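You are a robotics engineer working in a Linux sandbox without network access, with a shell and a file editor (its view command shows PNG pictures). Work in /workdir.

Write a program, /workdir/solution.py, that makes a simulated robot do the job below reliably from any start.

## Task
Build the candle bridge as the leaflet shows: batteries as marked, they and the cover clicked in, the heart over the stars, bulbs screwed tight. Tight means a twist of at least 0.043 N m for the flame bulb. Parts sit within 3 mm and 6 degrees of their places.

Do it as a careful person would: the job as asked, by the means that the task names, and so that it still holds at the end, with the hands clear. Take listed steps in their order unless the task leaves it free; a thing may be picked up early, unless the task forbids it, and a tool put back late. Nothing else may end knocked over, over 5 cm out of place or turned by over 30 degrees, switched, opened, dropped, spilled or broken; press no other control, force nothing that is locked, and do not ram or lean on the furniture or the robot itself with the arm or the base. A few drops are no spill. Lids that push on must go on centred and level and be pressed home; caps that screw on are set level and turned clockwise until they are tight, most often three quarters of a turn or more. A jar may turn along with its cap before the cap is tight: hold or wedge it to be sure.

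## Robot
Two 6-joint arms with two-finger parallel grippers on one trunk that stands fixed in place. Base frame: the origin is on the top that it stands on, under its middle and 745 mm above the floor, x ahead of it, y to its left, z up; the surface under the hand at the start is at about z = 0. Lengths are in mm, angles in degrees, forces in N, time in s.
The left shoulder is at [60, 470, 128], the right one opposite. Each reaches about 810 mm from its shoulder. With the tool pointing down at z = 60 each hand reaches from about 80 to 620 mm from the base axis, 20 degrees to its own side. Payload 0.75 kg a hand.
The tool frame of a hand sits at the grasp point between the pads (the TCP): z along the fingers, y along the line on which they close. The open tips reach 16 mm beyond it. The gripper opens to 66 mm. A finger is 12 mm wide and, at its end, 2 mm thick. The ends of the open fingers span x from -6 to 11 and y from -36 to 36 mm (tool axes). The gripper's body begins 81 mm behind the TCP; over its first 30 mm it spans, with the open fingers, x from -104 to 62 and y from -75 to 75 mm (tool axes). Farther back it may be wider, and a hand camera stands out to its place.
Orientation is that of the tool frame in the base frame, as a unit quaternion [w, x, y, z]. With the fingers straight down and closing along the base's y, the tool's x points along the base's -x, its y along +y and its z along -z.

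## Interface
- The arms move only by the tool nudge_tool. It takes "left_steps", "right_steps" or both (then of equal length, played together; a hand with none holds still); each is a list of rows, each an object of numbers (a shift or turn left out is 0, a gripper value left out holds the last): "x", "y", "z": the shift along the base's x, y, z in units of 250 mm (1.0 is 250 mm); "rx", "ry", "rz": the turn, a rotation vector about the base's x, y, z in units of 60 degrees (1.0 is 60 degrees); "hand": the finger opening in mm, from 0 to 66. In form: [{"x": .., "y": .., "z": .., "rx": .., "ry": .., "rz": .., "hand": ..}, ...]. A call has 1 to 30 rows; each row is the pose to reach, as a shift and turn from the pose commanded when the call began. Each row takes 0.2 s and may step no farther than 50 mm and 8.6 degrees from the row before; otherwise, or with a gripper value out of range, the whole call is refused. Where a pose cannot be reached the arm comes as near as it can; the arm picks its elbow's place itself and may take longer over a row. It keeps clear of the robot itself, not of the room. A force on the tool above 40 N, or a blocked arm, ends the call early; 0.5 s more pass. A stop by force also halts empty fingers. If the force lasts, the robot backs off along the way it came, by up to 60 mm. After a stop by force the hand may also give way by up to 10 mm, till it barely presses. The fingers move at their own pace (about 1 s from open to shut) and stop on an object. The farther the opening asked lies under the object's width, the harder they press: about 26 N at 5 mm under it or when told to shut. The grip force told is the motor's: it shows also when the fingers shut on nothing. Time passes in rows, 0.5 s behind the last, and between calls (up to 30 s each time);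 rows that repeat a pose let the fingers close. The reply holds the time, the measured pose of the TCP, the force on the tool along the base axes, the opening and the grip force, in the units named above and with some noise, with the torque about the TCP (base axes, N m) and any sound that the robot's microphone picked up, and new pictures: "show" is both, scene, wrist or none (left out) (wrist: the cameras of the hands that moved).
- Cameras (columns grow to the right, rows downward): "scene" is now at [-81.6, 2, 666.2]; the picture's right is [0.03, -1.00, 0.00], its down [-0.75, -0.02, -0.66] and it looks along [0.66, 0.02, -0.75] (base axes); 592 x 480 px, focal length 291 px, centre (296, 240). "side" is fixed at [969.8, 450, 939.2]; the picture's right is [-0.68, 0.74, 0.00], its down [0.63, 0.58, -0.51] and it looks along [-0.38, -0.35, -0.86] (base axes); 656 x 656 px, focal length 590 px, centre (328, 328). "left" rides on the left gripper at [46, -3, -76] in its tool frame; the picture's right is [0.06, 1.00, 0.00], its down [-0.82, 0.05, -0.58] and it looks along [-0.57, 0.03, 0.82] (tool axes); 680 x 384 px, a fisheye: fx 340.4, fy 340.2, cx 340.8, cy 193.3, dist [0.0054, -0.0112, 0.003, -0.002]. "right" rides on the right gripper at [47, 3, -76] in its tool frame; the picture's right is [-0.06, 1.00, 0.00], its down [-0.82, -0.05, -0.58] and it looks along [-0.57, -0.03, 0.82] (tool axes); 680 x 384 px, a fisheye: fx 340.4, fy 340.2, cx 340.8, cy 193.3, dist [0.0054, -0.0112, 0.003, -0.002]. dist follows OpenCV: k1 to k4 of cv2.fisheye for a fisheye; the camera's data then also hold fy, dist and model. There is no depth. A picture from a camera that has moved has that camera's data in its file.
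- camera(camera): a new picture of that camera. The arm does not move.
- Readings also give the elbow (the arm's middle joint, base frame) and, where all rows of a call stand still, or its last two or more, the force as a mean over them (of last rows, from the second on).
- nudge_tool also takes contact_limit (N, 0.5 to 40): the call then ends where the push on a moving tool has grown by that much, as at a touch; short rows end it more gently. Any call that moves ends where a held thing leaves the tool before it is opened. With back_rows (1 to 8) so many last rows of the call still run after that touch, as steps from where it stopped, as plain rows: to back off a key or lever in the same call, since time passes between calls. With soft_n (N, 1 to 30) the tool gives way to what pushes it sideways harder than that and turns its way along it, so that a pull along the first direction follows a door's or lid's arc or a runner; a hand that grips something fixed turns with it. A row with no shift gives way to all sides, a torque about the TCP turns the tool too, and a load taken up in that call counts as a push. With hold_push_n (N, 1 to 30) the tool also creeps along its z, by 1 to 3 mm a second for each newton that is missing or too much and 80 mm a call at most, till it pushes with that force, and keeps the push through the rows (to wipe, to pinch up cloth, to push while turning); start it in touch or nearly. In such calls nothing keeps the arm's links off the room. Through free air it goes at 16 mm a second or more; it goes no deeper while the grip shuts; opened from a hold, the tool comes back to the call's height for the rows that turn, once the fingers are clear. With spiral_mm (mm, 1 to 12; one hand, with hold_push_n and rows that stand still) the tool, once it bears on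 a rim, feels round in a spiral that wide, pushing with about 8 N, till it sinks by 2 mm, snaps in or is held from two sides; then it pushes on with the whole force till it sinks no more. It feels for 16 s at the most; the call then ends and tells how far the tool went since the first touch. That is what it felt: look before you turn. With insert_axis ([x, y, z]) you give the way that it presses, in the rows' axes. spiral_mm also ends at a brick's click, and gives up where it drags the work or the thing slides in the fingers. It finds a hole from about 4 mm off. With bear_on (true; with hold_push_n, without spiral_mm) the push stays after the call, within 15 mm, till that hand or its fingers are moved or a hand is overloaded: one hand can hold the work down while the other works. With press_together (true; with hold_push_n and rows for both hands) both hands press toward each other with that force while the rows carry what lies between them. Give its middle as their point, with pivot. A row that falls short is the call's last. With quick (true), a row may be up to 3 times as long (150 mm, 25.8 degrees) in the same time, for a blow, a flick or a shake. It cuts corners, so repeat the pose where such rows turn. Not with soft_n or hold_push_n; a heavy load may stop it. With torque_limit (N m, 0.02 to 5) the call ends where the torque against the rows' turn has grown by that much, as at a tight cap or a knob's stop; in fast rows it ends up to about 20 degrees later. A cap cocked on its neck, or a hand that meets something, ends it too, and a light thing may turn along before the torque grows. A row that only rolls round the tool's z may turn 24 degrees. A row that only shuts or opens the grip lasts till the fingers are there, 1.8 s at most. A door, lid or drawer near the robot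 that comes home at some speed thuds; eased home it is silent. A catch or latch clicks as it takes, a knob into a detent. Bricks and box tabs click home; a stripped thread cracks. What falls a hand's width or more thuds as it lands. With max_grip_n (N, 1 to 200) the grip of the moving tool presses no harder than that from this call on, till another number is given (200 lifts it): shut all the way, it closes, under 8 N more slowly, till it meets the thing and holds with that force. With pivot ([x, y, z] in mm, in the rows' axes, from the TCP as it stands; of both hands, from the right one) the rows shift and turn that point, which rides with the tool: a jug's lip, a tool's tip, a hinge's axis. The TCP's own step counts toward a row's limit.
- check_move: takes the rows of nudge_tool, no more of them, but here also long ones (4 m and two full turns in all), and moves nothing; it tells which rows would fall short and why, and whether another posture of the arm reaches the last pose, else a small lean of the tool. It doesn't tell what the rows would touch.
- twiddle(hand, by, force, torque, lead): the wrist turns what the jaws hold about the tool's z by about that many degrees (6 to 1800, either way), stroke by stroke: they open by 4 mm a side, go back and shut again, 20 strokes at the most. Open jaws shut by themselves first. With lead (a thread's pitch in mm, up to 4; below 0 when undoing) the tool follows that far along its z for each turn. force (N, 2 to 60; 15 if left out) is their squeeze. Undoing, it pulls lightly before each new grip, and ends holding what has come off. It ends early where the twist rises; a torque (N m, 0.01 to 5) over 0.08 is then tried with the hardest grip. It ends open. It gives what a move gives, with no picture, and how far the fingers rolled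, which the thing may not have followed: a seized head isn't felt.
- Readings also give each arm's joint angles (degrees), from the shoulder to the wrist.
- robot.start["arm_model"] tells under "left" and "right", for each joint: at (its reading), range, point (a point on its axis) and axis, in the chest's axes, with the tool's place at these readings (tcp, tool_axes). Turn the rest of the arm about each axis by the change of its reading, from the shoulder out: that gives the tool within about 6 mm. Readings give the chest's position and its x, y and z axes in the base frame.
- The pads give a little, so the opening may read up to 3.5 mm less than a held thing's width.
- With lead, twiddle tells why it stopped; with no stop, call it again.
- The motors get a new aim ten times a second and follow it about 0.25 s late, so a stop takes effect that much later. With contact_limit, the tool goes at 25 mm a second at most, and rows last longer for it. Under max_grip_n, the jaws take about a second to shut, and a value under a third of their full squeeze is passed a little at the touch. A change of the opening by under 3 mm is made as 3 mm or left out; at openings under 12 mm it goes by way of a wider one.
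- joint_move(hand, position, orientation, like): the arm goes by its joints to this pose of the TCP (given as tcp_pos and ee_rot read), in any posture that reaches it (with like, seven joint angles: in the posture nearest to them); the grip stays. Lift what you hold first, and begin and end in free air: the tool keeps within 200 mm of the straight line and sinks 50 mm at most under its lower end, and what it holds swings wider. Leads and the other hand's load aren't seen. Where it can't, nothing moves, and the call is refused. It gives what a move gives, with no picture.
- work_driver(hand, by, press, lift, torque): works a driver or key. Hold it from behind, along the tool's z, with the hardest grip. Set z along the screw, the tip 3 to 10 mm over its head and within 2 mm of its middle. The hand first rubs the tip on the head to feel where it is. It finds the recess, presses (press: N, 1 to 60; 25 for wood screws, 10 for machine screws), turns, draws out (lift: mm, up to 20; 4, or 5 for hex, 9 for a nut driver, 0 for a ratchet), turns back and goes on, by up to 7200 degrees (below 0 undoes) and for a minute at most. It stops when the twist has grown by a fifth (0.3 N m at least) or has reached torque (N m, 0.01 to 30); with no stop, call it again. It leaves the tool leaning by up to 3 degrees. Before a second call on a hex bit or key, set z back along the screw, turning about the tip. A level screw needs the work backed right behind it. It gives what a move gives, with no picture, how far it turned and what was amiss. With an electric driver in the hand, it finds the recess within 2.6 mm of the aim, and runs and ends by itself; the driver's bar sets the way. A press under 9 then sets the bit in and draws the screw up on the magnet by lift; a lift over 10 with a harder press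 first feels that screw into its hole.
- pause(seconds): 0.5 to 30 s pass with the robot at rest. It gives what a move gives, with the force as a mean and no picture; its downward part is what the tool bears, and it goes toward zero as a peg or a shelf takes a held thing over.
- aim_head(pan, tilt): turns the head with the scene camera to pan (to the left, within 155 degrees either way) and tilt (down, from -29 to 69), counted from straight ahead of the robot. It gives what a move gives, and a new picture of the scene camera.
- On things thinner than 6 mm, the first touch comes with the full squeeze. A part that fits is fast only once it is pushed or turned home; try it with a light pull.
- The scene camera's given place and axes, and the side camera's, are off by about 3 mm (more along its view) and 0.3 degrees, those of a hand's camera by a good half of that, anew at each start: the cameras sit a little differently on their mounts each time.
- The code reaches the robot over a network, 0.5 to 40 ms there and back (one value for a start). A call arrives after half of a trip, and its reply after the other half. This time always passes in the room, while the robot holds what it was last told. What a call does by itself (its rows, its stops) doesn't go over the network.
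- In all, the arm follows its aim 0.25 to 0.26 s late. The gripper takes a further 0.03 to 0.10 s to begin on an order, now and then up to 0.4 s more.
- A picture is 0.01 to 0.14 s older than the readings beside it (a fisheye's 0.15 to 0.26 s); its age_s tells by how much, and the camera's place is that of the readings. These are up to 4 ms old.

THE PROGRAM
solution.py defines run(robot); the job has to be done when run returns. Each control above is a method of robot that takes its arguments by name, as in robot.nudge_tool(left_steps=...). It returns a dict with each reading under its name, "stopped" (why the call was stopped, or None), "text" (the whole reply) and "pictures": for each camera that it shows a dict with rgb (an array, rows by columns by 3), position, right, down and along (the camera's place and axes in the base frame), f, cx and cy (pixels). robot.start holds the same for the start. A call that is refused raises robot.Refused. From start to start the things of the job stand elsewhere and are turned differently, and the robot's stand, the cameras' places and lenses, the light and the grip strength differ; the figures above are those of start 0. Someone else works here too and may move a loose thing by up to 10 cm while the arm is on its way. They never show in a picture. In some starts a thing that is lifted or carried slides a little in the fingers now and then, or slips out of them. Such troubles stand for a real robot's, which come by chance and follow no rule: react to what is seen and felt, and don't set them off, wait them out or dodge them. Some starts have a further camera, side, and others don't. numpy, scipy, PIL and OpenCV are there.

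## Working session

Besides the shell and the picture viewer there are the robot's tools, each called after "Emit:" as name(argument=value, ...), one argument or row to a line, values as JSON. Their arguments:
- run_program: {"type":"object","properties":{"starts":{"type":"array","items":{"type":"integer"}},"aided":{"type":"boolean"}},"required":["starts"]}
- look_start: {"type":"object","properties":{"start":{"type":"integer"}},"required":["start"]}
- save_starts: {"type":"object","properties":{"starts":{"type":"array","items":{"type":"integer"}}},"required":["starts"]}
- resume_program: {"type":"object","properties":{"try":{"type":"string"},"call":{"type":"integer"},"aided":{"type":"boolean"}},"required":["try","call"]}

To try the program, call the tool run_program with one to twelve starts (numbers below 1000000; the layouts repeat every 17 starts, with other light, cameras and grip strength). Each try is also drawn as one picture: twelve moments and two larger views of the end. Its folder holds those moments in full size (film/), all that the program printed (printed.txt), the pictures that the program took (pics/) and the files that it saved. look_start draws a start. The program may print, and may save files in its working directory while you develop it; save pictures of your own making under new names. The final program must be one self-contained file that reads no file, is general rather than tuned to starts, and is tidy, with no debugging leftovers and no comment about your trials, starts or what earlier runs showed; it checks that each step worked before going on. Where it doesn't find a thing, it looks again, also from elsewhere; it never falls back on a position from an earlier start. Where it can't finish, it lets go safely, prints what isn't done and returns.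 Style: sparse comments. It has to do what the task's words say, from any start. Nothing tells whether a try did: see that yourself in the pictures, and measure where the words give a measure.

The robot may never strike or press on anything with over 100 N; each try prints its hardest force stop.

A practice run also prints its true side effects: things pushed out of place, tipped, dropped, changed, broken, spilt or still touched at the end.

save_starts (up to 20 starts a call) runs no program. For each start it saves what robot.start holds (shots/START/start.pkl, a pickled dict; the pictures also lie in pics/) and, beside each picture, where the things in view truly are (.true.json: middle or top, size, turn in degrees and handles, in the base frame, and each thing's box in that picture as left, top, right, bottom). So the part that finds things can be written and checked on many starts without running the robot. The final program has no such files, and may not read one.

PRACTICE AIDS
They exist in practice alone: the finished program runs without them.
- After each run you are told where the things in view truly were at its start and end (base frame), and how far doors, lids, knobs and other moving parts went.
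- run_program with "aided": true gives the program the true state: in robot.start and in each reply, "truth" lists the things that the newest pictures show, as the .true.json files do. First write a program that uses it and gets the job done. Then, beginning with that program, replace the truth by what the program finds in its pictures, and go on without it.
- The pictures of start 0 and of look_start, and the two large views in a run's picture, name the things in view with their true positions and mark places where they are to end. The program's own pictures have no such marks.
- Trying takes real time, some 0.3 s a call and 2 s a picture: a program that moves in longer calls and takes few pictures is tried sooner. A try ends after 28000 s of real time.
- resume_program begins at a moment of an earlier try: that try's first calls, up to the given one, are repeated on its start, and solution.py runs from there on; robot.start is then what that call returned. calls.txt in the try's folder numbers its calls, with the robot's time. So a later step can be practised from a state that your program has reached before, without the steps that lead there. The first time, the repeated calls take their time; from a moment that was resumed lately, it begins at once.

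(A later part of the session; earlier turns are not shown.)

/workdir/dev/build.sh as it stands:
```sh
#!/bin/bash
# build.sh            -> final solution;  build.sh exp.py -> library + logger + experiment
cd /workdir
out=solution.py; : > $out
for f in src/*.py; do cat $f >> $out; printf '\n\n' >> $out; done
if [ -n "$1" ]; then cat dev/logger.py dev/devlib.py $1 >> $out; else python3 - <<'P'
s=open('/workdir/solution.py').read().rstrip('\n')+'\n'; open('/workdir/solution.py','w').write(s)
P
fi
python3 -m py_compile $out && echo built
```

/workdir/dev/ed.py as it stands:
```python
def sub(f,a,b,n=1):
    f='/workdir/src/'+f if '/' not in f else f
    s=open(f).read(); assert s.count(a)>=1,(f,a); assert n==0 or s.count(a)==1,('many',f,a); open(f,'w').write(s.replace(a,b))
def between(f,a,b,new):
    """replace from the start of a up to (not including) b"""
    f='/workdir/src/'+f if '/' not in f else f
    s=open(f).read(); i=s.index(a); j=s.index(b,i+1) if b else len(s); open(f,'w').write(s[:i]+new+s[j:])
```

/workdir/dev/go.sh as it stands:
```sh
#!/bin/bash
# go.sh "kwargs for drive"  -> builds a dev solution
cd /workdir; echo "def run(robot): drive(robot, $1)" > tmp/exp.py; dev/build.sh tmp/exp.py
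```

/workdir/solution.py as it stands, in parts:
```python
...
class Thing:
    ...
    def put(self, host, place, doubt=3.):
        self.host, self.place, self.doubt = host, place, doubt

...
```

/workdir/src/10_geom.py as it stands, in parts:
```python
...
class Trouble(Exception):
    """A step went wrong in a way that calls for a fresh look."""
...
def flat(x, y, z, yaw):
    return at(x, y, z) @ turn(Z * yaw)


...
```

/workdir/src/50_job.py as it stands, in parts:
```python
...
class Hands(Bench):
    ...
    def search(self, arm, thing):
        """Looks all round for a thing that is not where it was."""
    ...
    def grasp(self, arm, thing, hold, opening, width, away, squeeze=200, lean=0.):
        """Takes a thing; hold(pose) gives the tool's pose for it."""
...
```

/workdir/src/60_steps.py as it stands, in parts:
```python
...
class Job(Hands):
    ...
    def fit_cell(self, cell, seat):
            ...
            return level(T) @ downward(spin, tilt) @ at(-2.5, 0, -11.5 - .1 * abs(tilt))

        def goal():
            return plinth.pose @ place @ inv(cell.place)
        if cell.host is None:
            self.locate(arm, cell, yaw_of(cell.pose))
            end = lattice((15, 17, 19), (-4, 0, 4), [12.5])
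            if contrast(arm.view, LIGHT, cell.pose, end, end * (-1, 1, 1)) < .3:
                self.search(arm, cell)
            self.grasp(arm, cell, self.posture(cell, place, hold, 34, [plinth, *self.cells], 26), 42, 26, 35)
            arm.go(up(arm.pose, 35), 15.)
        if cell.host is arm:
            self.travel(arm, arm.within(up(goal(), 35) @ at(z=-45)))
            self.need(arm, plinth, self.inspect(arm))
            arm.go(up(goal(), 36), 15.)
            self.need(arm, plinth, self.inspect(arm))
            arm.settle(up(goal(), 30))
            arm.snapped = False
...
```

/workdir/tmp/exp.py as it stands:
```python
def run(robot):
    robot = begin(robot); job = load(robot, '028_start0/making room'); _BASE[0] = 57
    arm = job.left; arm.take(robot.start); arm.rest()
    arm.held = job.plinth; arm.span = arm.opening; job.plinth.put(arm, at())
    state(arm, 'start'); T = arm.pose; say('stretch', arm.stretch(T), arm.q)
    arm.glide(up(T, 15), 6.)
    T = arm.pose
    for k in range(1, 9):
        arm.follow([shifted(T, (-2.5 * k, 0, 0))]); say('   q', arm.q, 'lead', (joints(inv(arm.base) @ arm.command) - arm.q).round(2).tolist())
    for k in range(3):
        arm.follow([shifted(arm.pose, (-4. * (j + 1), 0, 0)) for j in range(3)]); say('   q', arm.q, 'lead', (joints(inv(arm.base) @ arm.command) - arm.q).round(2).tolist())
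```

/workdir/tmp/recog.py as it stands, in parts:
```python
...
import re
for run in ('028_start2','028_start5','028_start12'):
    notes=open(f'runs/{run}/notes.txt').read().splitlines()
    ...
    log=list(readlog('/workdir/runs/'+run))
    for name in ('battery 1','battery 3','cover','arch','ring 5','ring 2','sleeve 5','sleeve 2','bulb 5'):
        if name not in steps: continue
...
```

```bash
cd /workdir && python3 - <<'E'
import sys; sys.path.insert(0,'dev')
from ed import *
sub('60_steps.py',"""                self.search(arm, cell)
            self.grasp(arm, cell,""","""                cell.put(None, cell.pose @ flat(-13.5, 0, 0, 180))
                raise Trouble('the battery lies the other way round')
            self.grasp(arm, cell,""")
E
for r in runs/028_*; do echo $r $(grep -c STEP $r/notes.txt) $(grep STEP $r/notes.txt | tail -1); done; grep -A4 "STEP ring 5" runs/028_start0/notes.txt | cut -c1-150
```

```text
runs/028_start0 19 STEP bulb 5
runs/028_start1 6 STEP battery 3
runs/028_start11 8 STEP arch
runs/028_start12 6 STEP battery 3
runs/028_start13 19 STEP bulb 5
runs/028_start16 19 STEP bulb 5
runs/028_start2 6 STEP battery 3
runs/028_start4 8 STEP arch
runs/028_start5 8 STEP arch
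runs/028_start6 8 STEP arch
runs/028_start8 19 STEP bulb 5
runs/028_start9 19 STEP bulb 5
STEP ring 5
256 choose overlook<locate [0 0 0]
257 travel<overlook<locate miss [-0.7 -0.9  2.5] l [330.4 305.3 105.5] F [ 6.8 -3.7  0.9] tq 0.00 open 65.7   
258    fit 55 fit<sight<locate 85/102 sc 0.23 moved [ 5.9  1.9  0.  -0.   0.  -0. ] cam [-1.6  0.5 -0.7 -0.   0.1 -0.1]
258 choose dress<drive [-70   0]
```

```bash
cd /workdir && sed -i "s/for run in ('028_start2','028_start5','028_start12')/for run in ('028_start0','028_start8','028_start9','028_start13','028_start16')/; s/for name in ('battery 1','battery 3','cover'/for name in ('cover'/" tmp/recog.py && OMP_NUM_THREADS=1 timeout 560 python3 tmp/recog.py
```

```text
028_start0 cover found [ 1.  0. -0. -0. -0.  0.] scan [(64, 0.64), (4, 0.64), (124, 0.34), (68, 0.3), (68, 0.29)] 2s
028_start0 arch found [ 3.  1. -0. -0.  0. -0.] scan [(88, 0.59), (52, 0.53), (4, 0.35), (12, 0.11), (16, 0.11)] 1s
028_start0 ring 5 found [ 7.  2.  0. -0. -0. -0.] scan [(140, 0.76), (76, 0.72), (8, 0.69), (176, 0.54), (200, 0.38)] 3s
028_start0 ring 2 found [ 6. -1.  0. -0. -0.  0.] scan [(72, 0.76), (8, 0.73), (172, 0.52), (184, 0.51), (201, 0.17)] 2s
028_start0 sleeve 5 found [ 6.  1. -0.  0. -0. -0.] scan [(148, 0.57), (112, 0.55), (12, 0.54), (72, 0.53), (184, 0.53)] 3s
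028_start0 sleeve 2 found [ 7. -1.  0. -0. -0. -0.] scan [(96, 0.62), (16, 0.55), (69, 0.5), (130, 0.18), (131, 0.14)] 2s
028_start0 bulb 5 found [ 6.  1. -0.  0. -0.  0.] scan [(136, 0.72), (72, 0.67), (8, 0.49), (192, 0.4), (160, 0.21)] 1s
028_start8 cover found [ 1.  4. -0. -0. -0.  0.] scan [(12, 0.65), (72, 0.58), (47, 0.35), (69, 0.31), (65, 0.31)] 2s
028_start8 arch found [ 4.  5. -0. -0. -0.  0.] scan [(48, 0.59), (4, 0.59), (84, 0.47), (20, 0.1), (16, 0.1)] 1s
028_start8 ring 5 found [ 3. -6. -0.  0.  0.  0.] scan [(136, 0.8), (68, 0.76), (8, 0.71), (164, 0.51), (192, 0.48)] 3s
028_start8 ring 2 found [ 2. -4. -0.  0.  0. -0.] scan [(68, 0.77), (5, 0.73), (168, 0.54), (183, 0.51), (198, 0.2)] 1s
028_start8 sleeve 5 found [ 1. -6. -0.  0. -0. -0.] scan [(188, 0.81), (144, 0.77), (65, 0.75), (108, 0.59), (8, 0.56)] 3s
028_start8 sleeve 2 found [ 3. -5. -0.  0. -0.  0.] scan [(68, 0.79), (8, 0.6), (100, 0.34), (106, 0.14), (39, 0.1)] 2s
028_start8 bulb 5 found [ 0. -6.  0.  0. -0.  0.] scan [(128, 0.75), (188, 0.65), (65, 0.59), (8, 0.46), (152, 0.21)] 2s
028_start9 cover found [ 8. -1. -0. -0.  0. -0.] scan [(40, 0.36), (20, 0.32), (100, 0.23), (60, 0.21), (62, 0.2)] 2s
028_start9 arch found [ 9. -1. -0.  0.  0. -0.] scan [(44, 0.53), (5, 0.47), (80, 0.41), (20, 0.11), (12, 0.11)] 2s
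028_start9 ring 5 found [ 8. -1. -0.  0.  0.  0.] scan [(136, 0.79), (72, 0.77), (8, 0.72), (168, 0.51), (196, 0.42)] 3s
028_start9 ring 2 found [ 7. -6.  0.  0. -0.  0.] scan [(76, 0.81), (11, 0.72), (168, 0.54), (177, 0.52), (197, 0.16)] 2s
028_start9 sleeve 5 found [ 6. -4. -0.  0. -0. -0.] scan [(148, 0.83), (72, 0.78), (184, 0.73), (112, 0.64), (8, 0.62)] 3s
028_start9 sleeve 2 found [ 9. -6.  0. -0. -0. -0.] scan [(76, 0.81), (17, 0.64), (108, 0.28), (48, 0.15), (98, 0.1)] 1s
028_start9 bulb 5 found [ 7. -5. -0.  0. -0. -0.] scan [(72, 0.7), (136, 0.66), (11, 0.51), (192, 0.46), (160, 0.21)] 2s
028_start13 cover found [ 2.  3. -0. -0.  0.  0.] scan [(64, 0.62), (5, 0.62), (124, 0.33), (65, 0.31), (72, 0.3)] 2s
028_start13 arch found [ 4.  2.  0.  0.  0. -0.] scan [(84, 0.53), (52, 0.53), (4, 0.41), (12, 0.11), (16, 0.11)] 1s
028_start13 ring 5 found [ 5.  3. -0. -0.  0. -0.] scan [(136, 0.82), (72, 0.78), (5, 0.75), (172, 0.52), (192, 0.43)] 3s
028_start13 ring 2 found [ 6.  1. -0. -0.  0. -0.] scan [(72, 0.76), (8, 0.73), (172, 0.55), (181, 0.47), (201, 0.18)] 2s
028_start13 sleeve 5 found [ 5.  3. -0. -0. -0. -0.] scan [(148, 0.77), (68, 0.73), (188, 0.69), (116, 0.61), (8, 0.52)] 2s
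028_start13 sleeve 2 found [ 6.  1. -0. -0. -0. -0.] scan [(72, 0.75), (4, 0.56), (104, 0.32), (36, 0.16), (176, 0.0)] 1s
028_start13 bulb 5 found [ 4.  3. -0.  0. -0. -0.] scan [(132, 0.72), (72, 0.65), (187, 0.54), (4, 0.49), (156, 0.26)] 1s
028_start16 cover found [ 1. -0. -0.  0.  0. -1.] scan [(60, 0.61), (0, 0.59), (120, 0.32), (66, 0.28), (60, 0.28)] 2s
028_start16 arch found [-0.  1.  0. -0. -0. -1.] scan [(8, 0.59), (88, 0.59), (52, 0.59), (8, 0.11), (16, 0.11)] 1s
028_start16 ring 5 found [ 6. -7.  0.  0.  0. -0.] scan [(136, 0.8), (72, 0.77), (11, 0.74), (164, 0.47), (196, 0.38)] 3s
028_start16 ring 2 found [ 5. -6.  0.  0. -0.  0.] scan [(72, 0.79), (11, 0.72), (164, 0.53), (177, 0.5), (193, 0.2)] 2s
028_start16 sleeve 5 found [ 3. -6. -0.  0. -0. -0.] scan [(140, 0.81), (68, 0.79), (188, 0.73), (8, 0.6), (108, 0.58)] 3s
028_start16 sleeve 2 found [ 5. -6.  0.  0. -0.  0.] scan [(72, 0.82), (14, 0.6), (104, 0.32), (44, 0.15), (132, 0.14)] 1s
028_start16 bulb 5 found [ 3. -7. -0.  0. -0.  0.] scan [(68, 0.7), (132, 0.67), (192, 0.59), (8, 0.54), (156, 0.21)] 2s
```

```bash
cd /workdir && cp -r src old/src_ctx7 && dev/go.sh ""
```

```text
built
```

Emit:
run_program(
  starts=[17,18,19,21,22,23,24,25,26,28,29,31],
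)

```text
start 17: the program ran to its end; ended at 2296 s after 1310 calls; force stops 0; side effects: none; picture: runs/030_start17/film.png
truly, at the start (base frame, mm): candle plinth middle [472.0, 70.0, 21.0], turned 94.0 degrees; stepped arch middle [475.0, -346.0, 101.0], turned -179.0 degrees; drip ring middle [590.0, 308.0, 10.0], turned 90.0 degrees; candle sleeve middle [590.0, 383.0, 37.0], turned 90.0 degrees; drip ring middle [526.0, 308.0, 10.0], turned 90.0 degrees; candle sleeve middle [526.0, 383.0, 37.0], turned 90.0 degrees; drip ring middle [462.0, 309.0, 10.0], turned 90.0 degrees; candle sleeve middle [462.0, 384.0, 37.0], turned 90.0 degrees; drip ring middle [398.0, 309.0, 10.0], turned 90.0 degrees; candle sleeve middle [398.0, 384.0, 37.0], turned 90.0 degrees; drip ring middle [334.0, 309.0, 10.0], turned 90.0 degrees; candle sleeve middle [334.0, 384.0, 37.0], turned 90.0 degrees; blue battery middle [589.0, -185.0, 17.0], turned 91.0 degrees; blue battery middle [519.0, -185.0, 17.0], turned 91.0 degrees; blue battery middle [449.0, -186.0, 17.0], turned 91.0 degrees; battery cover middle [474.0, -269.0, 15.0], turned -179.0 degrees
truly, at the end (base frame, mm): candle plinth middle [329.0, 53.0, 21.0], turned 85.0 degrees; stepped arch middle [329.0, 54.0, 121.0], turned 85.0 degrees; drip ring middle [329.0, 54.0, 153.0], turned 18.0 degrees; candle sleeve middle [329.0, 53.0, 183.0], turned 18.0 degrees; drip ring middle [323.0, -7.0, 118.0], turned 27.0 degrees; candle sleeve middle [324.0, -6.0, 148.0], turned 9.0 degrees; drip ring middle [335.0, 113.0, 118.0], turned 21.0 degrees; candle sleeve middle [335.0, 113.0, 148.0], turned 20.0 degrees; drip ring middle [318.0, -67.0, 83.0], turned 20.0 degrees; candle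 sleeve middle [318.0, -66.0, 113.0], turned 27.0 degrees; drip ring middle [340.0, 173.0, 83.0], turned 20.0 degrees; candle sleeve middle [340.0, 173.0, 113.0], turned 24.0 degrees; blue battery middle [334.0, 114.0, 21.0], turned 85.0 degrees; blue battery middle [329.0, 53.0, 21.0], turned 85.0 degrees; blue battery middle [324.0, -7.0, 21.0], turned 85.0 degrees; battery cover middle [329.0, 53.0, 48.0], turned 85.0 degrees
battery 1: the battery is not where it was
bulb 3: the left arm finds no posture for it
bulb 3: the left arm finds no posture for it
bulb 3: the left arm finds no posture for it
bulb 3: the left arm finds no posture for it
bulb 3: the left arm finds no posture for it
bulb 3: the left arm finds no posture for it
GAVE UP bulb 3

start 18: the program ran to its end; ended at 2139 s after 1209 calls; force stops 0; side effects: none; picture: runs/030_start18/film.png
truly, at the start (base frame, mm): candle plinth middle [429.0, 76.0, 21.0], turned 103.0 degrees; stepped arch middle [487.0, -345.0, 101.0], turned -178.0 degrees; drip ring middle [598.0, 320.0, 10.0], turned 90.0 degrees; candle sleeve middle [598.0, 395.0, 37.0], turned 90.0 degrees; drip ring middle [534.0, 320.0, 10.0], turned 90.0 degrees; candle sleeve middle [534.0, 395.0, 37.0], turned 90.0 degrees; drip ring middle [470.0, 320.0, 10.0], turned 90.0 degrees; candle sleeve middle [470.0, 395.0, 37.0], turned 90.0 degrees; drip ring middle [406.0, 320.0, 10.0], turned 90.0 degrees; candle sleeve middle [406.0, 395.0, 37.0], turned 90.0 degrees; drip ring middle [342.0, 320.0, 10.0], turned 90.0 degrees; candle sleeve middle [342.0, 395.0, 37.0], turned 90.0 degrees; blue battery middle [597.0, -180.0, 17.0], turned 92.0 degrees; blue battery middle [527.0, -183.0, 17.0], turned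 92.0 degrees; blue battery middle [457.0, -186.0, 17.0], turned 92.0 degrees; battery cover middle [484.0, -268.0, 15.0], turned -178.0 degrees
truly, at the end (base frame, mm): candle plinth middle [330.0, 52.0, 21.0], turned 90.0 degrees; stepped arch middle [330.0, 51.0, 121.0], turned 90.0 degrees; drip ring middle [330.0, 52.0, 153.0], turned 21.0 degrees; candle sleeve middle [330.0, 52.0, 183.0], turned 7.0 degrees; drip ring middle [331.0, -8.0, 118.0], turned 29.0 degrees; candle sleeve middle [330.0, -8.0, 148.0], turned 14.0 degrees; drip ring middle [330.0, 112.0, 118.0], turned 20.0 degrees; candle sleeve middle [330.0, 112.0, 148.0], turned 21.0 degrees; drip ring middle [330.0, -68.0, 83.0], turned 11.0 degrees; candle sleeve middle [330.0, -68.0, 113.0], turned 10.0 degrees; drip ring middle [330.0, 172.0, 83.0], turned 21.0 degrees; candle sleeve middle [330.0, 172.0, 113.0], turned 26.0 degrees; blue battery middle [330.0, 113.0, 21.0], turned 90.0 degrees; blue battery middle [330.0, 52.0, 21.0], turned 90.0 degrees; blue battery middle [330.0, -9.0, 21.0], turned 90.0 degrees; battery cover middle [330.0, 52.0, 48.0], turned 90.0 degrees
bulb 3: the left arm finds no posture for it
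bulb 3: the left arm finds no posture for it
bulb 3: the left arm finds no posture for it
bulb 3: the left arm finds no posture for it
bulb 3: the left arm finds no posture for it
bulb 3: the left arm finds no posture for it
GAVE UP bulb 3

start 19: the program ran to its end; ended at 2221 s after 1276 calls; force stops 0; side effects: none; picture: runs/030_start19/film.png
truly, at the start (base frame, mm): candle plinth middle [479.0, 62.0, 21.0], turned 93.0 degrees; stepped arch middle [478.0, -337.0, 101.0], turned -180.0 degrees; drip ring middle [598.0, 320.0, 10.0], turned 90.0 degrees; candle sleeve middle [598.0, 395.0, 37.0], turned 90.0 degrees; drip ring middle [534.0, 320.0, 10.0], turned 90.0 degrees; candle sleeve middle [534.0, 395.0, 37.0], turned 90.0 degrees; drip ring middle [470.0, 320.0, 10.0], turned 90.0 degrees; candle sleeve middle [470.0, 395.0, 37.0], turned 90.0 degrees; drip ring middle [406.0, 320.0, 10.0], turned 90.0 degrees; candle sleeve middle [406.0, 395.0, 37.0], turned 90.0 degrees; drip ring middle [342.0, 320.0, 10.0], turned 90.0 degrees; candle sleeve middle [342.0, 395.0, 37.0], turned 90.0 degrees; blue battery middle [594.0, -177.0, 17.0], turned 90.0 degrees; blue battery middle [524.0, -177.0, 17.0], turned 90.0 degrees; blue battery middle [454.0, -177.0, 17.0], turned 90.0 degrees; battery cover middle [478.0, -260.0, 15.0], turned -180.0 degrees
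truly, at the end (base frame, mm): candle plinth middle [326.0, 50.0, 21.0], turned 88.0 degrees; stepped arch middle [326.0, 50.0, 121.0], turned 88.0 degrees; drip ring middle [327.0, 50.0, 153.0], turned 20.0 degrees; candle sleeve middle [327.0, 50.0, 183.0], turned 19.0 degrees; drip ring middle [324.0, -10.0, 118.0], turned 11.0 degrees; candle sleeve middle [324.0, -10.0, 148.0], turned 18.0 degrees; drip ring middle [329.0, 110.0, 118.0], turned 20.0 degrees; candle sleeve middle [328.0, 110.0, 148.0], turned 22.0 degrees; drip ring middle [322.0, -70.0, 83.0], turned 4.0 degrees; candle sleeve middle [322.0, -70.0, 113.0], turned 16.0 degrees; drip ring middle [330.0, 171.0, 83.0], turned 22.0 degrees; candle sleeve middle [329.0, 170.0, 113.0], turned 31.0 degrees; blue battery middle [328.0, 111.0, 21.0], turned 89.0 degrees; blue battery middle [326.0, 50.0, 21.0], turned 88.0 degrees; blue battery middle [325.0, -10.0, 21.0], turned 88.0 degrees; battery cover middle [326.0, 50.0, 48.0], turned 88.0 degrees
bulb 3: the left arm finds no posture for it
bulb 3: the left arm finds no posture for it
bulb 3: the left arm finds no posture for it
bulb 3: the left arm finds no posture for it
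bulb 3: the left arm finds no posture for it
bulb 3: the left arm finds no posture for it
GAVE UP bulb 3

start 21: the program ran to its end; ended at 2485 s after 1403 calls; force stops 0; side effects: none; picture: runs/030_start21/film.png
truly, at the start (base frame, mm): candle plinth middle [507.0, 51.0, 21.0], turned 110.0 degrees; stepped arch middle [483.0, -353.0, 101.0], turned -177.0 degrees; drip ring middle [601.0, 304.0, 10.0], turned 89.0 degrees; candle sleeve middle [602.0, 379.0, 37.0], turned 89.0 degrees; drip ring middle [537.0, 305.0, 10.0], turned 89.0 degrees; candle sleeve middle [538.0, 380.0, 37.0], turned 89.0 degrees; drip ring middle [473.0, 307.0, 10.0], turned 89.0 degrees; candle sleeve middle [474.0, 382.0, 37.0], turned 89.0 degrees; drip ring middle [409.0, 308.0, 10.0], turned 89.0 degrees; candle sleeve middle [410.0, 383.0, 37.0], turned 89.0 degrees; drip ring middle [345.0, 309.0, 10.0], turned 89.0 degrees; candle sleeve middle [346.0, 384.0, 37.0], turned 89.0 degrees; blue battery middle [591.0, -187.0, 17.0], turned 93.0 degrees; blue battery middle [521.0, -191.0, 17.0], turned 93.0 degrees; blue battery middle [451.0, -194.0, 17.0], turned 93.0 degrees; battery cover middle [479.0, -276.0, 15.0], turned -177.0 degrees
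truly, at the end (base frame, mm): candle plinth middle [328.0, 57.0, 21.0], turned 85.0 degrees; stepped arch middle [328.0, 58.0, 121.0], turned 85.0 degrees; drip ring middle [328.0, 59.0, 153.0], turned -27.0 degrees; candle sleeve middle [329.0, 58.0, 183.0], turned 21.0 degrees; drip ring middle [323.0, -1.0, 118.0], turned 11.0 degrees; candle sleeve middle [323.0, -1.0, 148.0], turned 9.0 degrees; drip ring middle [334.0, 118.0, 118.0], turned 65.0 degrees; candle sleeve middle [333.0, 118.0, 148.0], turned 20.0 degrees; drip ring middle [316.0, -61.0, 83.0], turned -4.0 degrees; candle sleeve middle [317.0, -61.0, 113.0], turned 29.0 degrees; drip ring middle [339.0, 178.0, 83.0], turned 63.0 degrees; candle sleeve middle [339.0, 178.0, 113.0], turned 16.0 degrees; blue battery middle [334.0, 118.0, 22.0], turned 85.0 degrees; blue battery middle [328.0, 57.0, 21.0], turned 85.0 degrees; blue battery middle [322.0, -3.0, 21.0], turned 85.0 degrees; battery cover middle [328.0, 57.0, 48.0], turned 85.0 degrees
DONE 1403

start 22: the program ran to its end; ended at 2185 s after 1246 calls; force stops 0; side effects: none; picture: runs/030_start22/film.png
truly, at the start (base frame, mm): candle plinth middle [449.0, 59.0, 21.0], turned 79.0 degrees; stepped arch middle [491.0, -349.0, 101.0], turned -177.0 degrees; drip ring middle [611.0, 314.0, 10.0], turned 89.0 degrees; candle sleeve middle [613.0, 389.0, 37.0], turned 89.0 degrees; drip ring middle [547.0, 316.0, 10.0], turned 89.0 degrees; candle sleeve middle [549.0, 391.0, 37.0], turned 89.0 degrees; drip ring middle [483.0, 317.0, 10.0], turned 89.0 degrees; candle sleeve middle [485.0, 392.0, 37.0], turned 89.0 degrees; drip ring middle [419.0, 319.0, 10.0], turned 89.0 degrees; candle sleeve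 middle [421.0, 394.0, 37.0], turned 89.0 degrees; drip ring middle [355.0, 321.0, 10.0], turned 89.0 degrees; candle sleeve middle [357.0, 396.0, 37.0], turned 89.0 degrees; blue battery middle [597.0, -182.0, 17.0], turned 93.0 degrees; blue battery middle [527.0, -186.0, 17.0], turned 93.0 degrees; blue battery middle [457.0, -190.0, 17.0], turned 93.0 degrees; battery cover middle [486.0, -272.0, 15.0], turned -177.0 degrees
truly, at the end (base frame, mm): candle plinth middle [319.0, 56.0, 21.0], turned 87.0 degrees; stepped arch middle [319.0, 56.0, 121.0], turned 87.0 degrees; drip ring middle [319.0, 56.0, 153.0], turned 11.0 degrees; candle sleeve middle [319.0, 56.0, 183.0], turned 22.0 degrees; drip ring middle [316.0, -4.0, 118.0], turned 5.0 degrees; candle sleeve middle [316.0, -4.0, 148.0], turned 14.0 degrees; drip ring middle [323.0, 115.0, 118.0], turned 18.0 degrees; candle sleeve middle [323.0, 115.0, 148.0], turned 19.0 degrees; drip ring middle [312.0, -64.0, 83.0], turned 6.0 degrees; candle sleeve middle [313.0, -63.0, 113.0], turned 19.0 degrees; drip ring middle [325.0, 176.0, 83.0], turned 14.0 degrees; candle sleeve middle [325.0, 176.0, 113.0], turned 19.0 degrees; blue battery middle [323.0, 117.0, 21.0], turned 87.0 degrees; blue battery middle [319.0, 56.0, 21.0], turned 87.0 degrees; blue battery middle [316.0, -5.0, 21.0], turned 88.0 degrees; battery cover middle [319.0, 56.0, 48.0], turned 87.0 degrees
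plinth: the plinth is not where it was
bulb 3: the left arm finds no posture for it
bulb 3: the left arm finds no posture for it
bulb 3: the left arm finds no posture for it
bulb 3: the left arm finds no posture for it
bulb 3: the left arm finds no posture for it
bulb 3: the left arm finds no posture for it
GAVE UP bulb 3

start 23: the program ran to its end; ended at 2450 s after 1421 calls; force stops 0; side effects: none; picture: runs/030_start23/film.png
truly, at the start (base frame, mm): candle plinth middle [491.0, 79.0, 21.0], turned 98.0 degrees; stepped arch middle [484.0, -327.0, 101.0], turned 179.0 degrees; drip ring middle [603.0, 321.0, 10.0], turned 89.0 degrees; candle sleeve middle [603.0, 396.0, 37.0], turned 89.0 degrees; drip ring middle [539.0, 322.0, 10.0], turned 89.0 degrees; candle sleeve middle [539.0, 397.0, 37.0], turned 89.0 degrees; drip ring middle [475.0, 323.0, 10.0], turned 89.0 degrees; candle sleeve middle [475.0, 398.0, 37.0], turned 89.0 degrees; drip ring middle [411.0, 324.0, 10.0], turned 89.0 degrees; candle sleeve middle [411.0, 399.0, 37.0], turned 89.0 degrees; drip ring middle [347.0, 324.0, 10.0], turned 89.0 degrees; candle sleeve middle [347.0, 399.0, 37.0], turned 89.0 degrees; blue battery middle [603.0, -169.0, 17.0], turned 89.0 degrees; blue battery middle [533.0, -168.0, 17.0], turned 89.0 degrees; blue battery middle [463.0, -167.0, 17.0], turned 89.0 degrees; battery cover middle [486.0, -250.0, 15.0], turned 179.0 degrees
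truly, at the end (base frame, mm): candle plinth middle [324.0, 77.0, 21.0], turned 93.0 degrees; stepped arch middle [324.0, 78.0, 121.0], turned 93.0 degrees; drip ring middle [324.0, 78.0, 153.0], turned 18.0 degrees; candle sleeve middle [324.0, 78.0, 183.0], turned 9.0 degrees; drip ring middle [327.0, 18.0, 118.0], turned 14.0 degrees; candle sleeve middle [327.0, 18.0, 148.0], turned 8.0 degrees; drip ring middle [322.0, 138.0, 118.0], turned 19.0 degrees; candle sleeve middle [322.0, 138.0, 148.0], turned 17.0 degrees; drip ring middle [330.0, -42.0, 83.0], turned 39.0 degrees; candle sleeve middle [330.0, -41.0, 113.0], turned 7.0 degrees; drip ring middle [318.0, 198.0, 83.0], turned -11.0 degrees; candle sleeve middle [318.0, 198.0, 113.0], turned 19.0 degrees; blue battery middle [321.0, 138.0, 21.0], turned 93.0 degrees; blue battery middle [324.0, 77.0, 21.0], turned 93.0 degrees; blue battery middle [327.0, 16.0, 21.0], turned 93.0 degrees; battery cover middle [324.0, 77.0, 48.0], turned 93.0 degrees
DONE 1421

start 24: the program ran to its end; ended at 2238 s after 1262 calls; force stops 0; side effects: none; picture: runs/030_start24/film.png
truly, at the start (base frame, mm): candle plinth middle [501.0, 65.0, 21.0], turned 90.0 degrees; stepped arch middle [470.0, -340.0, 101.0], turned -180.0 degrees; drip ring middle [602.0, 318.0, 10.0], turned 92.0 degrees; candle sleeve middle [599.0, 393.0, 37.0], turned 92.0 degrees; drip ring middle [538.0, 316.0, 10.0], turned 92.0 degrees; candle sleeve middle [535.0, 391.0, 37.0], turned 92.0 degrees; drip ring middle [474.0, 314.0, 10.0], turned 92.0 degrees; candle sleeve middle [471.0, 389.0, 37.0], turned 92.0 degrees; drip ring middle [410.0, 311.0, 10.0], turned 92.0 degrees; candle sleeve middle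 [407.0, 386.0, 37.0], turned 92.0 degrees; drip ring middle [346.0, 309.0, 10.0], turned 92.0 degrees; candle sleeve middle [343.0, 384.0, 37.0], turned 92.0 degrees; blue battery middle [586.0, -180.0, 17.0], turned 90.0 degrees; blue battery middle [516.0, -180.0, 17.0], turned 90.0 degrees; blue battery middle [446.0, -180.0, 17.0], turned 90.0 degrees; battery cover middle [470.0, -263.0, 15.0], turned -180.0 degrees
truly, at the end (base frame, mm): candle plinth middle [314.0, 53.0, 21.0], turned 89.0 degrees; stepped arch middle [314.0, 53.0, 121.0], turned 89.0 degrees; drip ring middle [315.0, 53.0, 153.0], turned 14.0 degrees; candle sleeve middle [315.0, 53.0, 183.0], turned 20.0 degrees; drip ring middle [313.0, -7.0, 118.0], turned 15.0 degrees; candle sleeve middle [314.0, -7.0, 148.0], turned 25.0 degrees; drip ring middle [316.0, 113.0, 118.0], turned 22.0 degrees; candle sleeve middle [315.0, 113.0, 148.0], turned 23.0 degrees; drip ring middle [311.0, -68.0, 83.0], turned 6.0 degrees; candle sleeve middle [311.0, -68.0, 113.0], turned 14.0 degrees; drip ring middle [317.0, 173.0, 83.0], turned 22.0 degrees; candle sleeve middle [318.0, 173.0, 113.0], turned 23.0 degrees; blue battery middle [316.0, 114.0, 21.0], turned 88.0 degrees; blue battery middle [314.0, 53.0, 21.0], turned 89.0 degrees; blue battery middle [313.0, -8.0, 21.0], turned 89.0 degrees; battery cover middle [314.0, 53.0, 48.0], turned 89.0 degrees
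bulb 3: the left arm finds no posture for it
bulb 3: the left arm finds no posture for it
bulb 3: the left arm finds no posture for it
bulb 3: the left arm finds no posture for it
bulb 3: the left arm finds no posture for it
bulb 3: the left arm finds no posture for it
GAVE UP bulb 3

start 25: the program ran to its end; ended at 2664 s after 1456 calls; force stops 0; side effects: none; picture: runs/030_start25/film.png
truly, at the start (base frame, mm): candle plinth middle [436.0, 68.0, 21.0], turned 85.0 degrees; stepped arch middle [480.0, -335.0, 101.0], turned 178.0 degrees; drip ring middle [602.0, 313.0, 10.0], turned 87.0 degrees; candle sleeve middle [605.0, 387.0, 37.0], turned 87.0 degrees; drip ring middle [538.0, 315.0, 10.0], turned 87.0 degrees; candle sleeve middle [541.0, 390.0, 37.0], turned 87.0 degrees; drip ring middle [474.0, 318.0, 10.0], turned 87.0 degrees; candle sleeve middle [477.0, 393.0, 37.0], turned 87.0 degrees; drip ring middle [410.0, 321.0, 10.0], turned 87.0 degrees; candle sleeve middle [413.0, 396.0, 37.0], turned 87.0 degrees; drip ring middle [346.0, 324.0, 10.0], turned 87.0 degrees; candle sleeve middle [349.0, 399.0, 37.0], turned 87.0 degrees; blue battery middle [601.0, -178.0, 17.0], turned 88.0 degrees; blue battery middle [531.0, -176.0, 17.0], turned 88.0 degrees; blue battery middle [461.0, -174.0, 17.0], turned 88.0 degrees; battery cover middle [482.0, -258.0, 15.0], turned 178.0 degrees
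truly, at the end (base frame, mm): candle plinth middle [296.0, 64.0, 21.0], turned 90.0 degrees; stepped arch middle [296.0, 64.0, 121.0], turned 89.0 degrees; drip ring middle [296.0, 65.0, 153.0], turned 16.0 degrees; candle sleeve middle [296.0, 64.0, 183.0], turned 21.0 degrees; drip ring middle [295.0, 5.0, 118.0], turned 7.0 degrees; candle sleeve middle [295.0, 5.0, 148.0], turned 26.0 degrees; drip ring middle [296.0, 125.0, 118.0], turned 18.0 degrees; candle sleeve middle [297.0, 125.0, 148.0], turned 22.0 degrees; drip ring middle [294.0, -55.0, 83.0], turned 9.0 degrees; candle sleeve middle [294.0, -55.0, 113.0], turned 1.0 degrees; drip ring middle [297.0, 185.0, 83.0], turned 18.0 degrees; candle sleeve middle [297.0, 185.0, 113.0], turned 19.0 degrees; blue battery middle [296.0, 125.0, 21.0], turned 89.0 degrees; blue battery middle [296.0, 64.0, 21.0], turned 89.0 degrees; blue battery middle [295.0, 3.0, 21.0], turned 89.0 degrees; battery cover middle [296.0, 64.0, 48.0], turned 89.0 degrees
last look: a sleeve has left its post
last look: a sleeve has left its post
last look: a sleeve has left its post
last look: a sleeve has left its post
last look: a sleeve has left its post
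last look: a sleeve has left its post
GAVE UP last look

start 26: the program ran to its end; ended at 2558 s after 1445 calls; force stops 0; side effects: none; picture: runs/030_start26/film.png
truly, at the start (base frame, mm): candle plinth middle [502.0, 78.0, 21.0], turned 85.0 degrees; stepped arch middle [464.0, -334.0, 101.0], turned 178.0 degrees; drip ring middle [602.0, 336.0, 10.0], turned 92.0 degrees; candle sleeve middle [599.0, 411.0, 37.0], turned 92.0 degrees; drip ring middle [538.0, 333.0, 10.0], turned 92.0 degrees; candle sleeve middle [535.0, 408.0, 37.0], turned 92.0 degrees; drip ring middle [474.0, 331.0, 10.0], turned 92.0 degrees; candle sleeve middle [471.0, 406.0, 37.0], turned 92.0 degrees; drip ring middle [410.0, 328.0, 10.0], turned 92.0 degrees; candle sleeve middle [407.0, 403.0, 37.0], turned 92.0 degrees; drip ring middle [346.0, 326.0, 10.0], turned 92.0 degrees; candle sleeve middle [343.0, 401.0, 37.0], turned 92.0 degrees; blue battery middle [586.0, -179.0, 17.0], turned 88.0 degrees; blue battery middle [516.0, -176.0, 17.0], turned 88.0 degrees; blue battery middle [446.0, -173.0, 17.0], turned 88.0 degrees; battery cover middle [467.0, -257.0, 15.0], turned 178.0 degrees
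truly, at the end (base frame, mm): candle plinth middle [299.0, 76.0, 21.0], turned 91.0 degrees; stepped arch middle [299.0, 76.0, 121.0], turned 91.0 degrees; drip ring middle [299.0, 77.0, 153.0], turned 14.0 degrees; candle sleeve middle [299.0, 77.0, 183.0], turned 29.0 degrees; drip ring middle [300.0, 17.0, 118.0], turned 14.0 degrees; candle sleeve middle [300.0, 17.0, 148.0], turned 14.0 degrees; drip ring middle [299.0, 136.0, 118.0], turned 22.0 degrees; candle sleeve middle [299.0, 137.0, 148.0], turned 28.0 degrees; drip ring middle [300.0, -43.0, 83.0], turned 13.0 degrees; candle sleeve middle [300.0, -43.0, 113.0], turned 24.0 degrees; drip ring middle [298.0, 197.0, 83.0], turned 23.0 degrees; candle sleeve middle [299.0, 196.0, 113.0], turned 20.0 degrees; blue battery middle [299.0, 137.0, 21.0], turned 91.0 degrees; blue battery middle [299.0, 76.0, 21.0], turned 91.0 degrees; blue battery middle [300.0, 15.0, 21.0], turned 91.0 degrees; battery cover middle [299.0, 76.0, 48.0], turned 91.0 degrees
DONE 1445

start 28: the program ran to its end; ended at 2337 s after 1286 calls; force stops 0; side effects: none; picture: runs/030_start28/film.png
truly, at the start (base frame, mm): candle plinth middle [516.0, 80.0, 21.0], turned 92.0 degrees; stepped arch middle [470.0, -340.0, 101.0], turned -180.0 degrees; drip ring middle [606.0, 336.0, 10.0], turned 92.0 degrees; candle sleeve middle [604.0, 411.0, 37.0], turned 92.0 degrees; drip ring middle [542.0, 334.0, 10.0], turned 92.0 degrees; candle sleeve middle [540.0, 409.0, 37.0], turned 92.0 degrees; drip ring middle [478.0, 332.0, 10.0], turned 92.0 degrees; candle sleeve middle [476.0, 407.0, 37.0], turned 92.0 degrees; drip ring middle [414.0, 330.0, 10.0], turned 92.0 degrees; candle sleeve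 middle [412.0, 405.0, 37.0], turned 92.0 degrees; drip ring middle [350.0, 328.0, 10.0], turned 92.0 degrees; candle sleeve middle [348.0, 403.0, 37.0], turned 92.0 degrees; blue battery middle [586.0, -180.0, 17.0], turned 90.0 degrees; blue battery middle [516.0, -180.0, 17.0], turned 90.0 degrees; blue battery middle [446.0, -180.0, 17.0], turned 90.0 degrees; battery cover middle [470.0, -263.0, 15.0], turned -180.0 degrees
truly, at the end (base frame, mm): candle plinth middle [312.0, 62.0, 21.0], turned 92.0 degrees; stepped arch middle [312.0, 61.0, 121.0], turned 92.0 degrees; drip ring middle [312.0, 62.0, 153.0], turned 15.0 degrees; candle sleeve middle [313.0, 62.0, 183.0], turned 15.0 degrees; drip ring middle [314.0, 2.0, 118.0], turned 14.0 degrees; candle sleeve middle [314.0, 2.0, 148.0], turned 32.0 degrees; drip ring middle [310.0, 121.0, 118.0], turned 22.0 degrees; candle sleeve middle [309.0, 122.0, 148.0], turned 33.0 degrees; drip ring middle [317.0, -58.0, 83.0], turned 15.0 degrees; candle sleeve middle [317.0, -58.0, 113.0], turned 24.0 degrees; drip ring middle [308.0, 181.0, 83.0], turned 22.0 degrees; candle sleeve middle [308.0, 182.0, 113.0], turned 23.0 degrees; blue battery middle [310.0, 123.0, 21.0], turned 92.0 degrees; blue battery middle [312.0, 62.0, 21.0], turned 92.0 degrees; blue battery middle [315.0, 1.0, 21.0], turned 93.0 degrees; battery cover middle [312.0, 62.0, 48.0], turned 92.0 degrees
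bulb 3: the left arm finds no posture for it
bulb 3: the left arm finds no posture for it
bulb 3: the left arm finds no posture for it
bulb 3: the left arm finds no posture for it
bulb 3: the left arm finds no posture for it
bulb 3: the left arm finds no posture for it
GAVE UP bulb 3

start 29: the program ran to its end; ended at 2204 s after 1232 calls; force stops 0; side effects: none; picture: runs/030_start29/film.png
truly, at the start (base frame, mm): candle plinth middle [462.0, 80.0, 21.0], turned 83.0 degrees; stepped arch middle [488.0, -335.0, 101.0], turned 178.0 degrees; drip ring middle [596.0, 325.0, 10.0], turned 89.0 degrees; candle sleeve middle [598.0, 400.0, 37.0], turned 89.0 degrees; drip ring middle [532.0, 326.0, 10.0], turned 89.0 degrees; candle sleeve middle [534.0, 401.0, 37.0], turned 89.0 degrees; drip ring middle [468.0, 327.0, 10.0], turned 89.0 degrees; candle sleeve middle [470.0, 402.0, 37.0], turned 89.0 degrees; drip ring middle [404.0, 329.0, 10.0], turned 89.0 degrees; candle sleeve middle [406.0, 404.0, 37.0], turned 89.0 degrees; drip ring middle [340.0, 330.0, 10.0], turned 89.0 degrees; candle sleeve middle [342.0, 405.0, 37.0], turned 89.0 degrees; blue battery middle [609.0, -179.0, 17.0], turned 88.0 degrees; blue battery middle [539.0, -177.0, 17.0], turned 88.0 degrees; blue battery middle [469.0, -175.0, 17.0], turned 88.0 degrees; battery cover middle [490.0, -259.0, 15.0], turned 178.0 degrees
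truly, at the end (base frame, mm): candle plinth middle [325.0, 56.0, 21.0], turned 91.0 degrees; stepped arch middle [325.0, 56.0, 121.0], turned 90.0 degrees; drip ring middle [324.0, 55.0, 153.0], turned 19.0 degrees; candle sleeve middle [324.0, 56.0, 183.0], turned 18.0 degrees; drip ring middle [326.0, -4.0, 118.0], turned 11.0 degrees; candle sleeve middle [326.0, -4.0, 148.0], turned 11.0 degrees; drip ring middle [325.0, 116.0, 118.0], turned 64.0 degrees; candle sleeve middle [324.0, 116.0, 148.0], turned 19.0 degrees; drip ring middle [326.0, -64.0, 83.0], turned 11.0 degrees; candle sleeve middle [326.0, -64.0, 113.0], turned 16.0 degrees; drip ring middle [324.0, 176.0, 83.0], turned 19.0 degrees; candle sleeve middle [324.0, 176.0, 113.0], turned 16.0 degrees; blue battery middle [325.0, 117.0, 21.0], turned 91.0 degrees; blue battery middle [325.0, 56.0, 21.0], turned 91.0 degrees; blue battery middle [326.0, -5.0, 21.0], turned 91.0 degrees; battery cover middle [325.0, 56.0, 48.0], turned 91.0 degrees
bulb 3: the left arm finds no posture for it
bulb 3: the left arm finds no posture for it
bulb 3: the left arm finds no posture for it
bulb 3: the left arm finds no posture for it
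bulb 3: the left arm finds no posture for it
bulb 3: the left arm finds no posture for it
GAVE UP bulb 3

start 31: the program ran to its end; ended at 2211 s after 1295 calls; force stops 0; side effects: none; picture: runs/030_start31/film.png
truly, at the start (base frame, mm): candle plinth middle [436.0, 61.0, 21.0], turned 106.0 degrees; stepped arch middle [482.0, -353.0, 101.0], turned 177.0 degrees; drip ring middle [593.0, 313.0, 10.0], turned 88.0 degrees; candle sleeve middle [595.0, 388.0, 37.0], turned 88.0 degrees; drip ring middle [529.0, 316.0, 10.0], turned 88.0 degrees; candle sleeve middle [531.0, 391.0, 37.0], turned 88.0 degrees; drip ring middle [465.0, 318.0, 10.0], turned 88.0 degrees; candle sleeve middle [467.0, 393.0, 37.0], turned 88.0 degrees; drip ring middle [401.0, 320.0, 10.0], turned 88.0 degrees; candle sleeve middle [403.0, 395.0, 37.0], turned 88.0 degrees; drip ring middle [337.0, 322.0, 10.0], turned 88.0 degrees; candle sleeve middle [339.0, 397.0, 37.0], turned 88.0 degrees; blue battery middle [607.0, -200.0, 17.0], turned 87.0 degrees; blue battery middle [537.0, -196.0, 17.0], turned 87.0 degrees; blue battery middle [468.0, -192.0, 17.0], turned 87.0 degrees; battery cover middle [487.0, -276.0, 15.0], turned 177.0 degrees
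truly, at the end (base frame, mm): candle plinth middle [334.0, 45.0, 21.0], turned 90.0 degrees; stepped arch middle [334.0, 45.0, 121.0], turned 89.0 degrees; drip ring middle [334.0, 46.0, 153.0], turned 11.0 degrees; candle sleeve middle [333.0, 45.0, 183.0], turned 9.0 degrees; drip ring middle [333.0, -14.0, 118.0], turned 27.0 degrees; candle sleeve middle [334.0, -14.0, 148.0], turned 9.0 degrees; drip ring middle [335.0, 105.0, 118.0], turned -14.0 degrees; candle sleeve middle [334.0, 105.0, 148.0], turned 9.0 degrees; drip ring middle [332.0, -74.0, 83.0], turned 16.0 degrees; candle sleeve middle [333.0, -75.0, 113.0], turned 50.0 degrees; drip ring middle [335.0, 166.0, 83.0], turned -13.0 degrees; candle sleeve middle [335.0, 166.0, 113.0], turned 11.0 degrees; blue battery middle [334.0, 106.0, 21.0], turned 89.0 degrees; blue battery middle [334.0, 45.0, 21.0], turned 90.0 degrees; blue battery middle [333.0, -16.0, 21.0], turned 89.0 degrees; battery cover middle [334.0, 45.0, 48.0], turned 89.0 degrees
bulb 3: the left arm finds no posture for it
bulb 3: the left arm finds no posture for it
bulb 3: the left arm finds no posture for it
bulb 3: the left arm finds no posture for it
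bulb 3: the left arm finds no posture for it
bulb 3: the left arm finds no posture for it
GAVE UP bulb 3
```

```bash
cd /workdir
cat dev/n.sh dev/bulbs.py; for r in 17 18; do grep -A22 "STEP bulb 3" runs/030_start$r/notes.txt | cut -c1-190; done; grep TROUBLE runs/030_start*/notes.txt | grep -v "no posture" | cut -c1-160
```

```text
#!/bin/bash
# n.sh RUN [from-pattern] [to-pattern] [width]
sed -n "/${2:-.}/,/${3:-ZZZZ}/p" /workdir/runs/$1/notes.txt | sed -E 's/\[ +/[/g; s/ +/ /g; s/ \]/]/g' | cut -c1-${4:-190}
import sys,re
for run in sys.argv[1:]:
    cur=None; out=[]
    for l in open('/workdir/runs/%s/notes.txt'%run):
        if l.startswith('STEP'):
            cur=l.strip() if 'tightening' in l else None
            if cur: out.append('\n'+run+' '+cur+': ')
        elif cur:
            m=re.match(r'\d+ roll (\S+) twist (\S+)',l)
            if m:
                a=float(m[1]); out.append(' |' if a<0 else ' %s%d'%('' if a>10 else '*',round(float(m[2])*100)))
            if 'TROUBLE' in l or 'STOPPED' in l or 'HEARD' in l: out.append(' <'+l.strip()[:90]+'>')
    print(''.join(out))
STEP bulb 3
1281 choose overlook<locate [0 0 0]
1282 travel<overlook<locate miss [-0.5 -0.2  1.3] l [591.3 461.  142.3] F [-16.2   0.3  -3.6] tq -0.03 open 66.0   
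1283    fit 275 fit<sight<locate 59/59 sc 0.15 moved [ 5.8 -3.6 -0.   0.  -0.  -0. ] cam [-0.   0.1  0.6 -0.   0.1  0. ]
1283 TROUBLE choose<dress<drive<<module> the left arm finds no posture for it
1285 fingers 34.1 r [314.4 -16.9 256.6] F [ 7.9 14.4  6.1] tq -0.04 open 34.1   
1286 choose overlook<locate [0 0 0]
1287 travel<overlook<locate miss [ 0.  -0.6  1.2] l [597.6 457.  142.2] F [-18.4   0.8  -5.3] tq -0.04 open 66.0   
1288    fit 276 fit<sight<locate 36/36 sc 0.14 moved [-0.1 -0.1  0.   0.  -0.   0. ] cam [ 0.  0. -0. -0.  0. -0.]
1288 TROUBLE choose<dress<drive<<module> the left arm finds no posture for it
1290 fingers 40.1 r [314.  -17.1 256.3] F [-2.6 -4.8 -4.9] tq -0.01 open 40.0   
1291 choose overlook<locate [0 0 0]
1292 travel<overlook<locate miss [ 0.3 -0.5 -0.3] l [597.7 457.1 140.7] F [12.4 -0.4  3.9] tq -0.03 open 66.0   
1293    fit 277 fit<sight<locate 36/36 sc 0.15 moved [-0. -0. -0.  0. -0. -0.] cam [ 0.   0.   0.1 -0.   0.   0. ]
1293 TROUBLE choose<dress<drive<<module> the left arm finds no posture for it
1295 fingers 46.0 r [314.9 -16.6 255.4] F [ 5.9 10.9  5.7] tq 0.02 open 46.0   
1296 choose overlook<locate [0 0 0]
1297 travel<overlook<locate miss [0.3 1.6 1.1] l [597.7 459.2 142.1] F [-16.9   0.3  -4.8] tq -0.01 open 66.0   
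1298    fit 278 fit<sight<locate 34/34 sc 0.11 moved [-0. -0.  0.  0. -0.  0.] cam [ 0.  0. -0. -0.  0. -0.]
1298 TROUBLE choose<dress<drive<<module> the left arm finds no posture for it
1300 choose overlook<locate [0 0 0]
1301 travel<overlook<locate miss [ 0.3 -0.1 -1.6] l [597.7 457.4 139.4] F [13.9  0.1  3.9] tq -0.01 open 66.0   
1302    fit 279 fit<sight<locate 36/36 sc 0.14 moved [ 0.1  0.1 -0.   0.  -0.   0. ] cam [ 0.  0.  0. -0.  0. -0.]
STEP bulb 3
1180 choose overlook<locate [0 0 0]
1181 travel<overlook<locate miss [ 0.2 -0.9  0.2] l [597.3 462.6 141.2] F [-17.9   0.3  -4. ] tq -0.02 open 66.0   
1182    fit 256 fit<sight<locate 60/60 sc 0.19 moved [ 7.7  2.6 -0.   0.  -0.  -0. ] cam [-0.2 -0.1  0.6 -0.   0.1  0. ]
1182 TROUBLE choose<dress<drive<<module> the left arm finds no posture for it
1184 fingers 34.0 r [316.5 -21.8 252.3] F [ 8.  16.1  6.1] tq -0.03 open 34.0   
1185 choose overlook<locate [0 4 0]
1186 travel<overlook<locate miss [-0.6  0.4 -1.1] l [598.1 466.4 139.9] F [21.6 -0.   3.3] tq 0.06 open 66.0   
1187    fit 257 fit<sight<locate 58/58 sc 0.12 moved [-0.6  0.2 -0.   0.  -0.  -0. ] cam [ 0.1  0.   0.3 -0.   0.   0. ]
1187 TROUBLE choose<dress<drive<<module> the left arm finds no posture for it
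1189 fingers 40.0 r [316.4 -22.4 254.4] F [-1.  -2.3 -2.1] tq -0.06 open 40.0   
1190 choose overlook<locate [0 4 0]
1191 travel<overlook<locate miss [ 0.1  0.2 -2.2] l [598.2 466.4 138.7] F [ 9.5 -0.1  1.5] tq -0.02 open 66.0   
1192    fit 258 fit<sight<locate 59/59 sc 0.11 moved [ 0.2  0.   0.  -0.  -0.  -0. ] cam [ 0. -0. -0.  0.  0. -0.]
1192 TROUBLE choose<dress<drive<<module> the left arm finds no posture for it
1194 fingers 46.0 r [316.5 -22.1 256. ] F [1.3 2.3 0.9] tq -0.01 open 46.0   
1195 choose overlook<locate [0 4 0]
1196 travel<overlook<locate miss [-0.   0.3  1.2] l [598.3 466.5 142.1] F [-9.5 -0.3 -5.1] tq -0.01 open 66.0   
1197    fit 259 fit<sight<locate 58/58 sc 0.11 moved [-0.1  0.1 -0.  -0.  -0.  -0. ] cam [ 0.  -0.   0.1  0.   0.   0. ]
1197 TROUBLE choose<dress<drive<<module> the left arm finds no posture for it
1199 choose overlook<locate [0 4 0]
1200 travel<overlook<locate miss [-0.2  0.  -2.1] l [598.1 466.4 138.9] F [6.8 0.2 0.9] tq -0.00 open 66.0   
1201    fit 260 fit<sight<locate 59/59 sc 0.12 moved [-0.2 -0.2 -0.   0.  -0.   0. ] cam [ 0.   0.   0.2 -0.   0.   0. ]
runs/030_start17/notes.txt:62 TROUBLE need<grasp<fit_cell<drive the battery is not where it was
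runs/030_start22/notes.txt:13 TROUBLE need<grasp<carry_plinth<drive the plinth is not where it was
runs/030_start25/notes.txt:1384 TROUBLE look_over<drive<<module> a sleeve has left its post
runs/030_start25/notes.txt:1399 TROUBLE look_over<drive<<module> a sleeve has left its post
runs/030_start25/notes.txt:1410 TROUBLE look_over<drive<<module> a sleeve has left its post
runs/030_start25/notes.txt:1425 TROUBLE look_over<drive<<module> a sleeve has left its post
runs/030_start25/notes.txt:1439 TROUBLE look_over<drive<<module> a sleeve has left its post
runs/030_start25/notes.txt:1453 TROUBLE look_over<drive<<module> a sleeve has left its post
```

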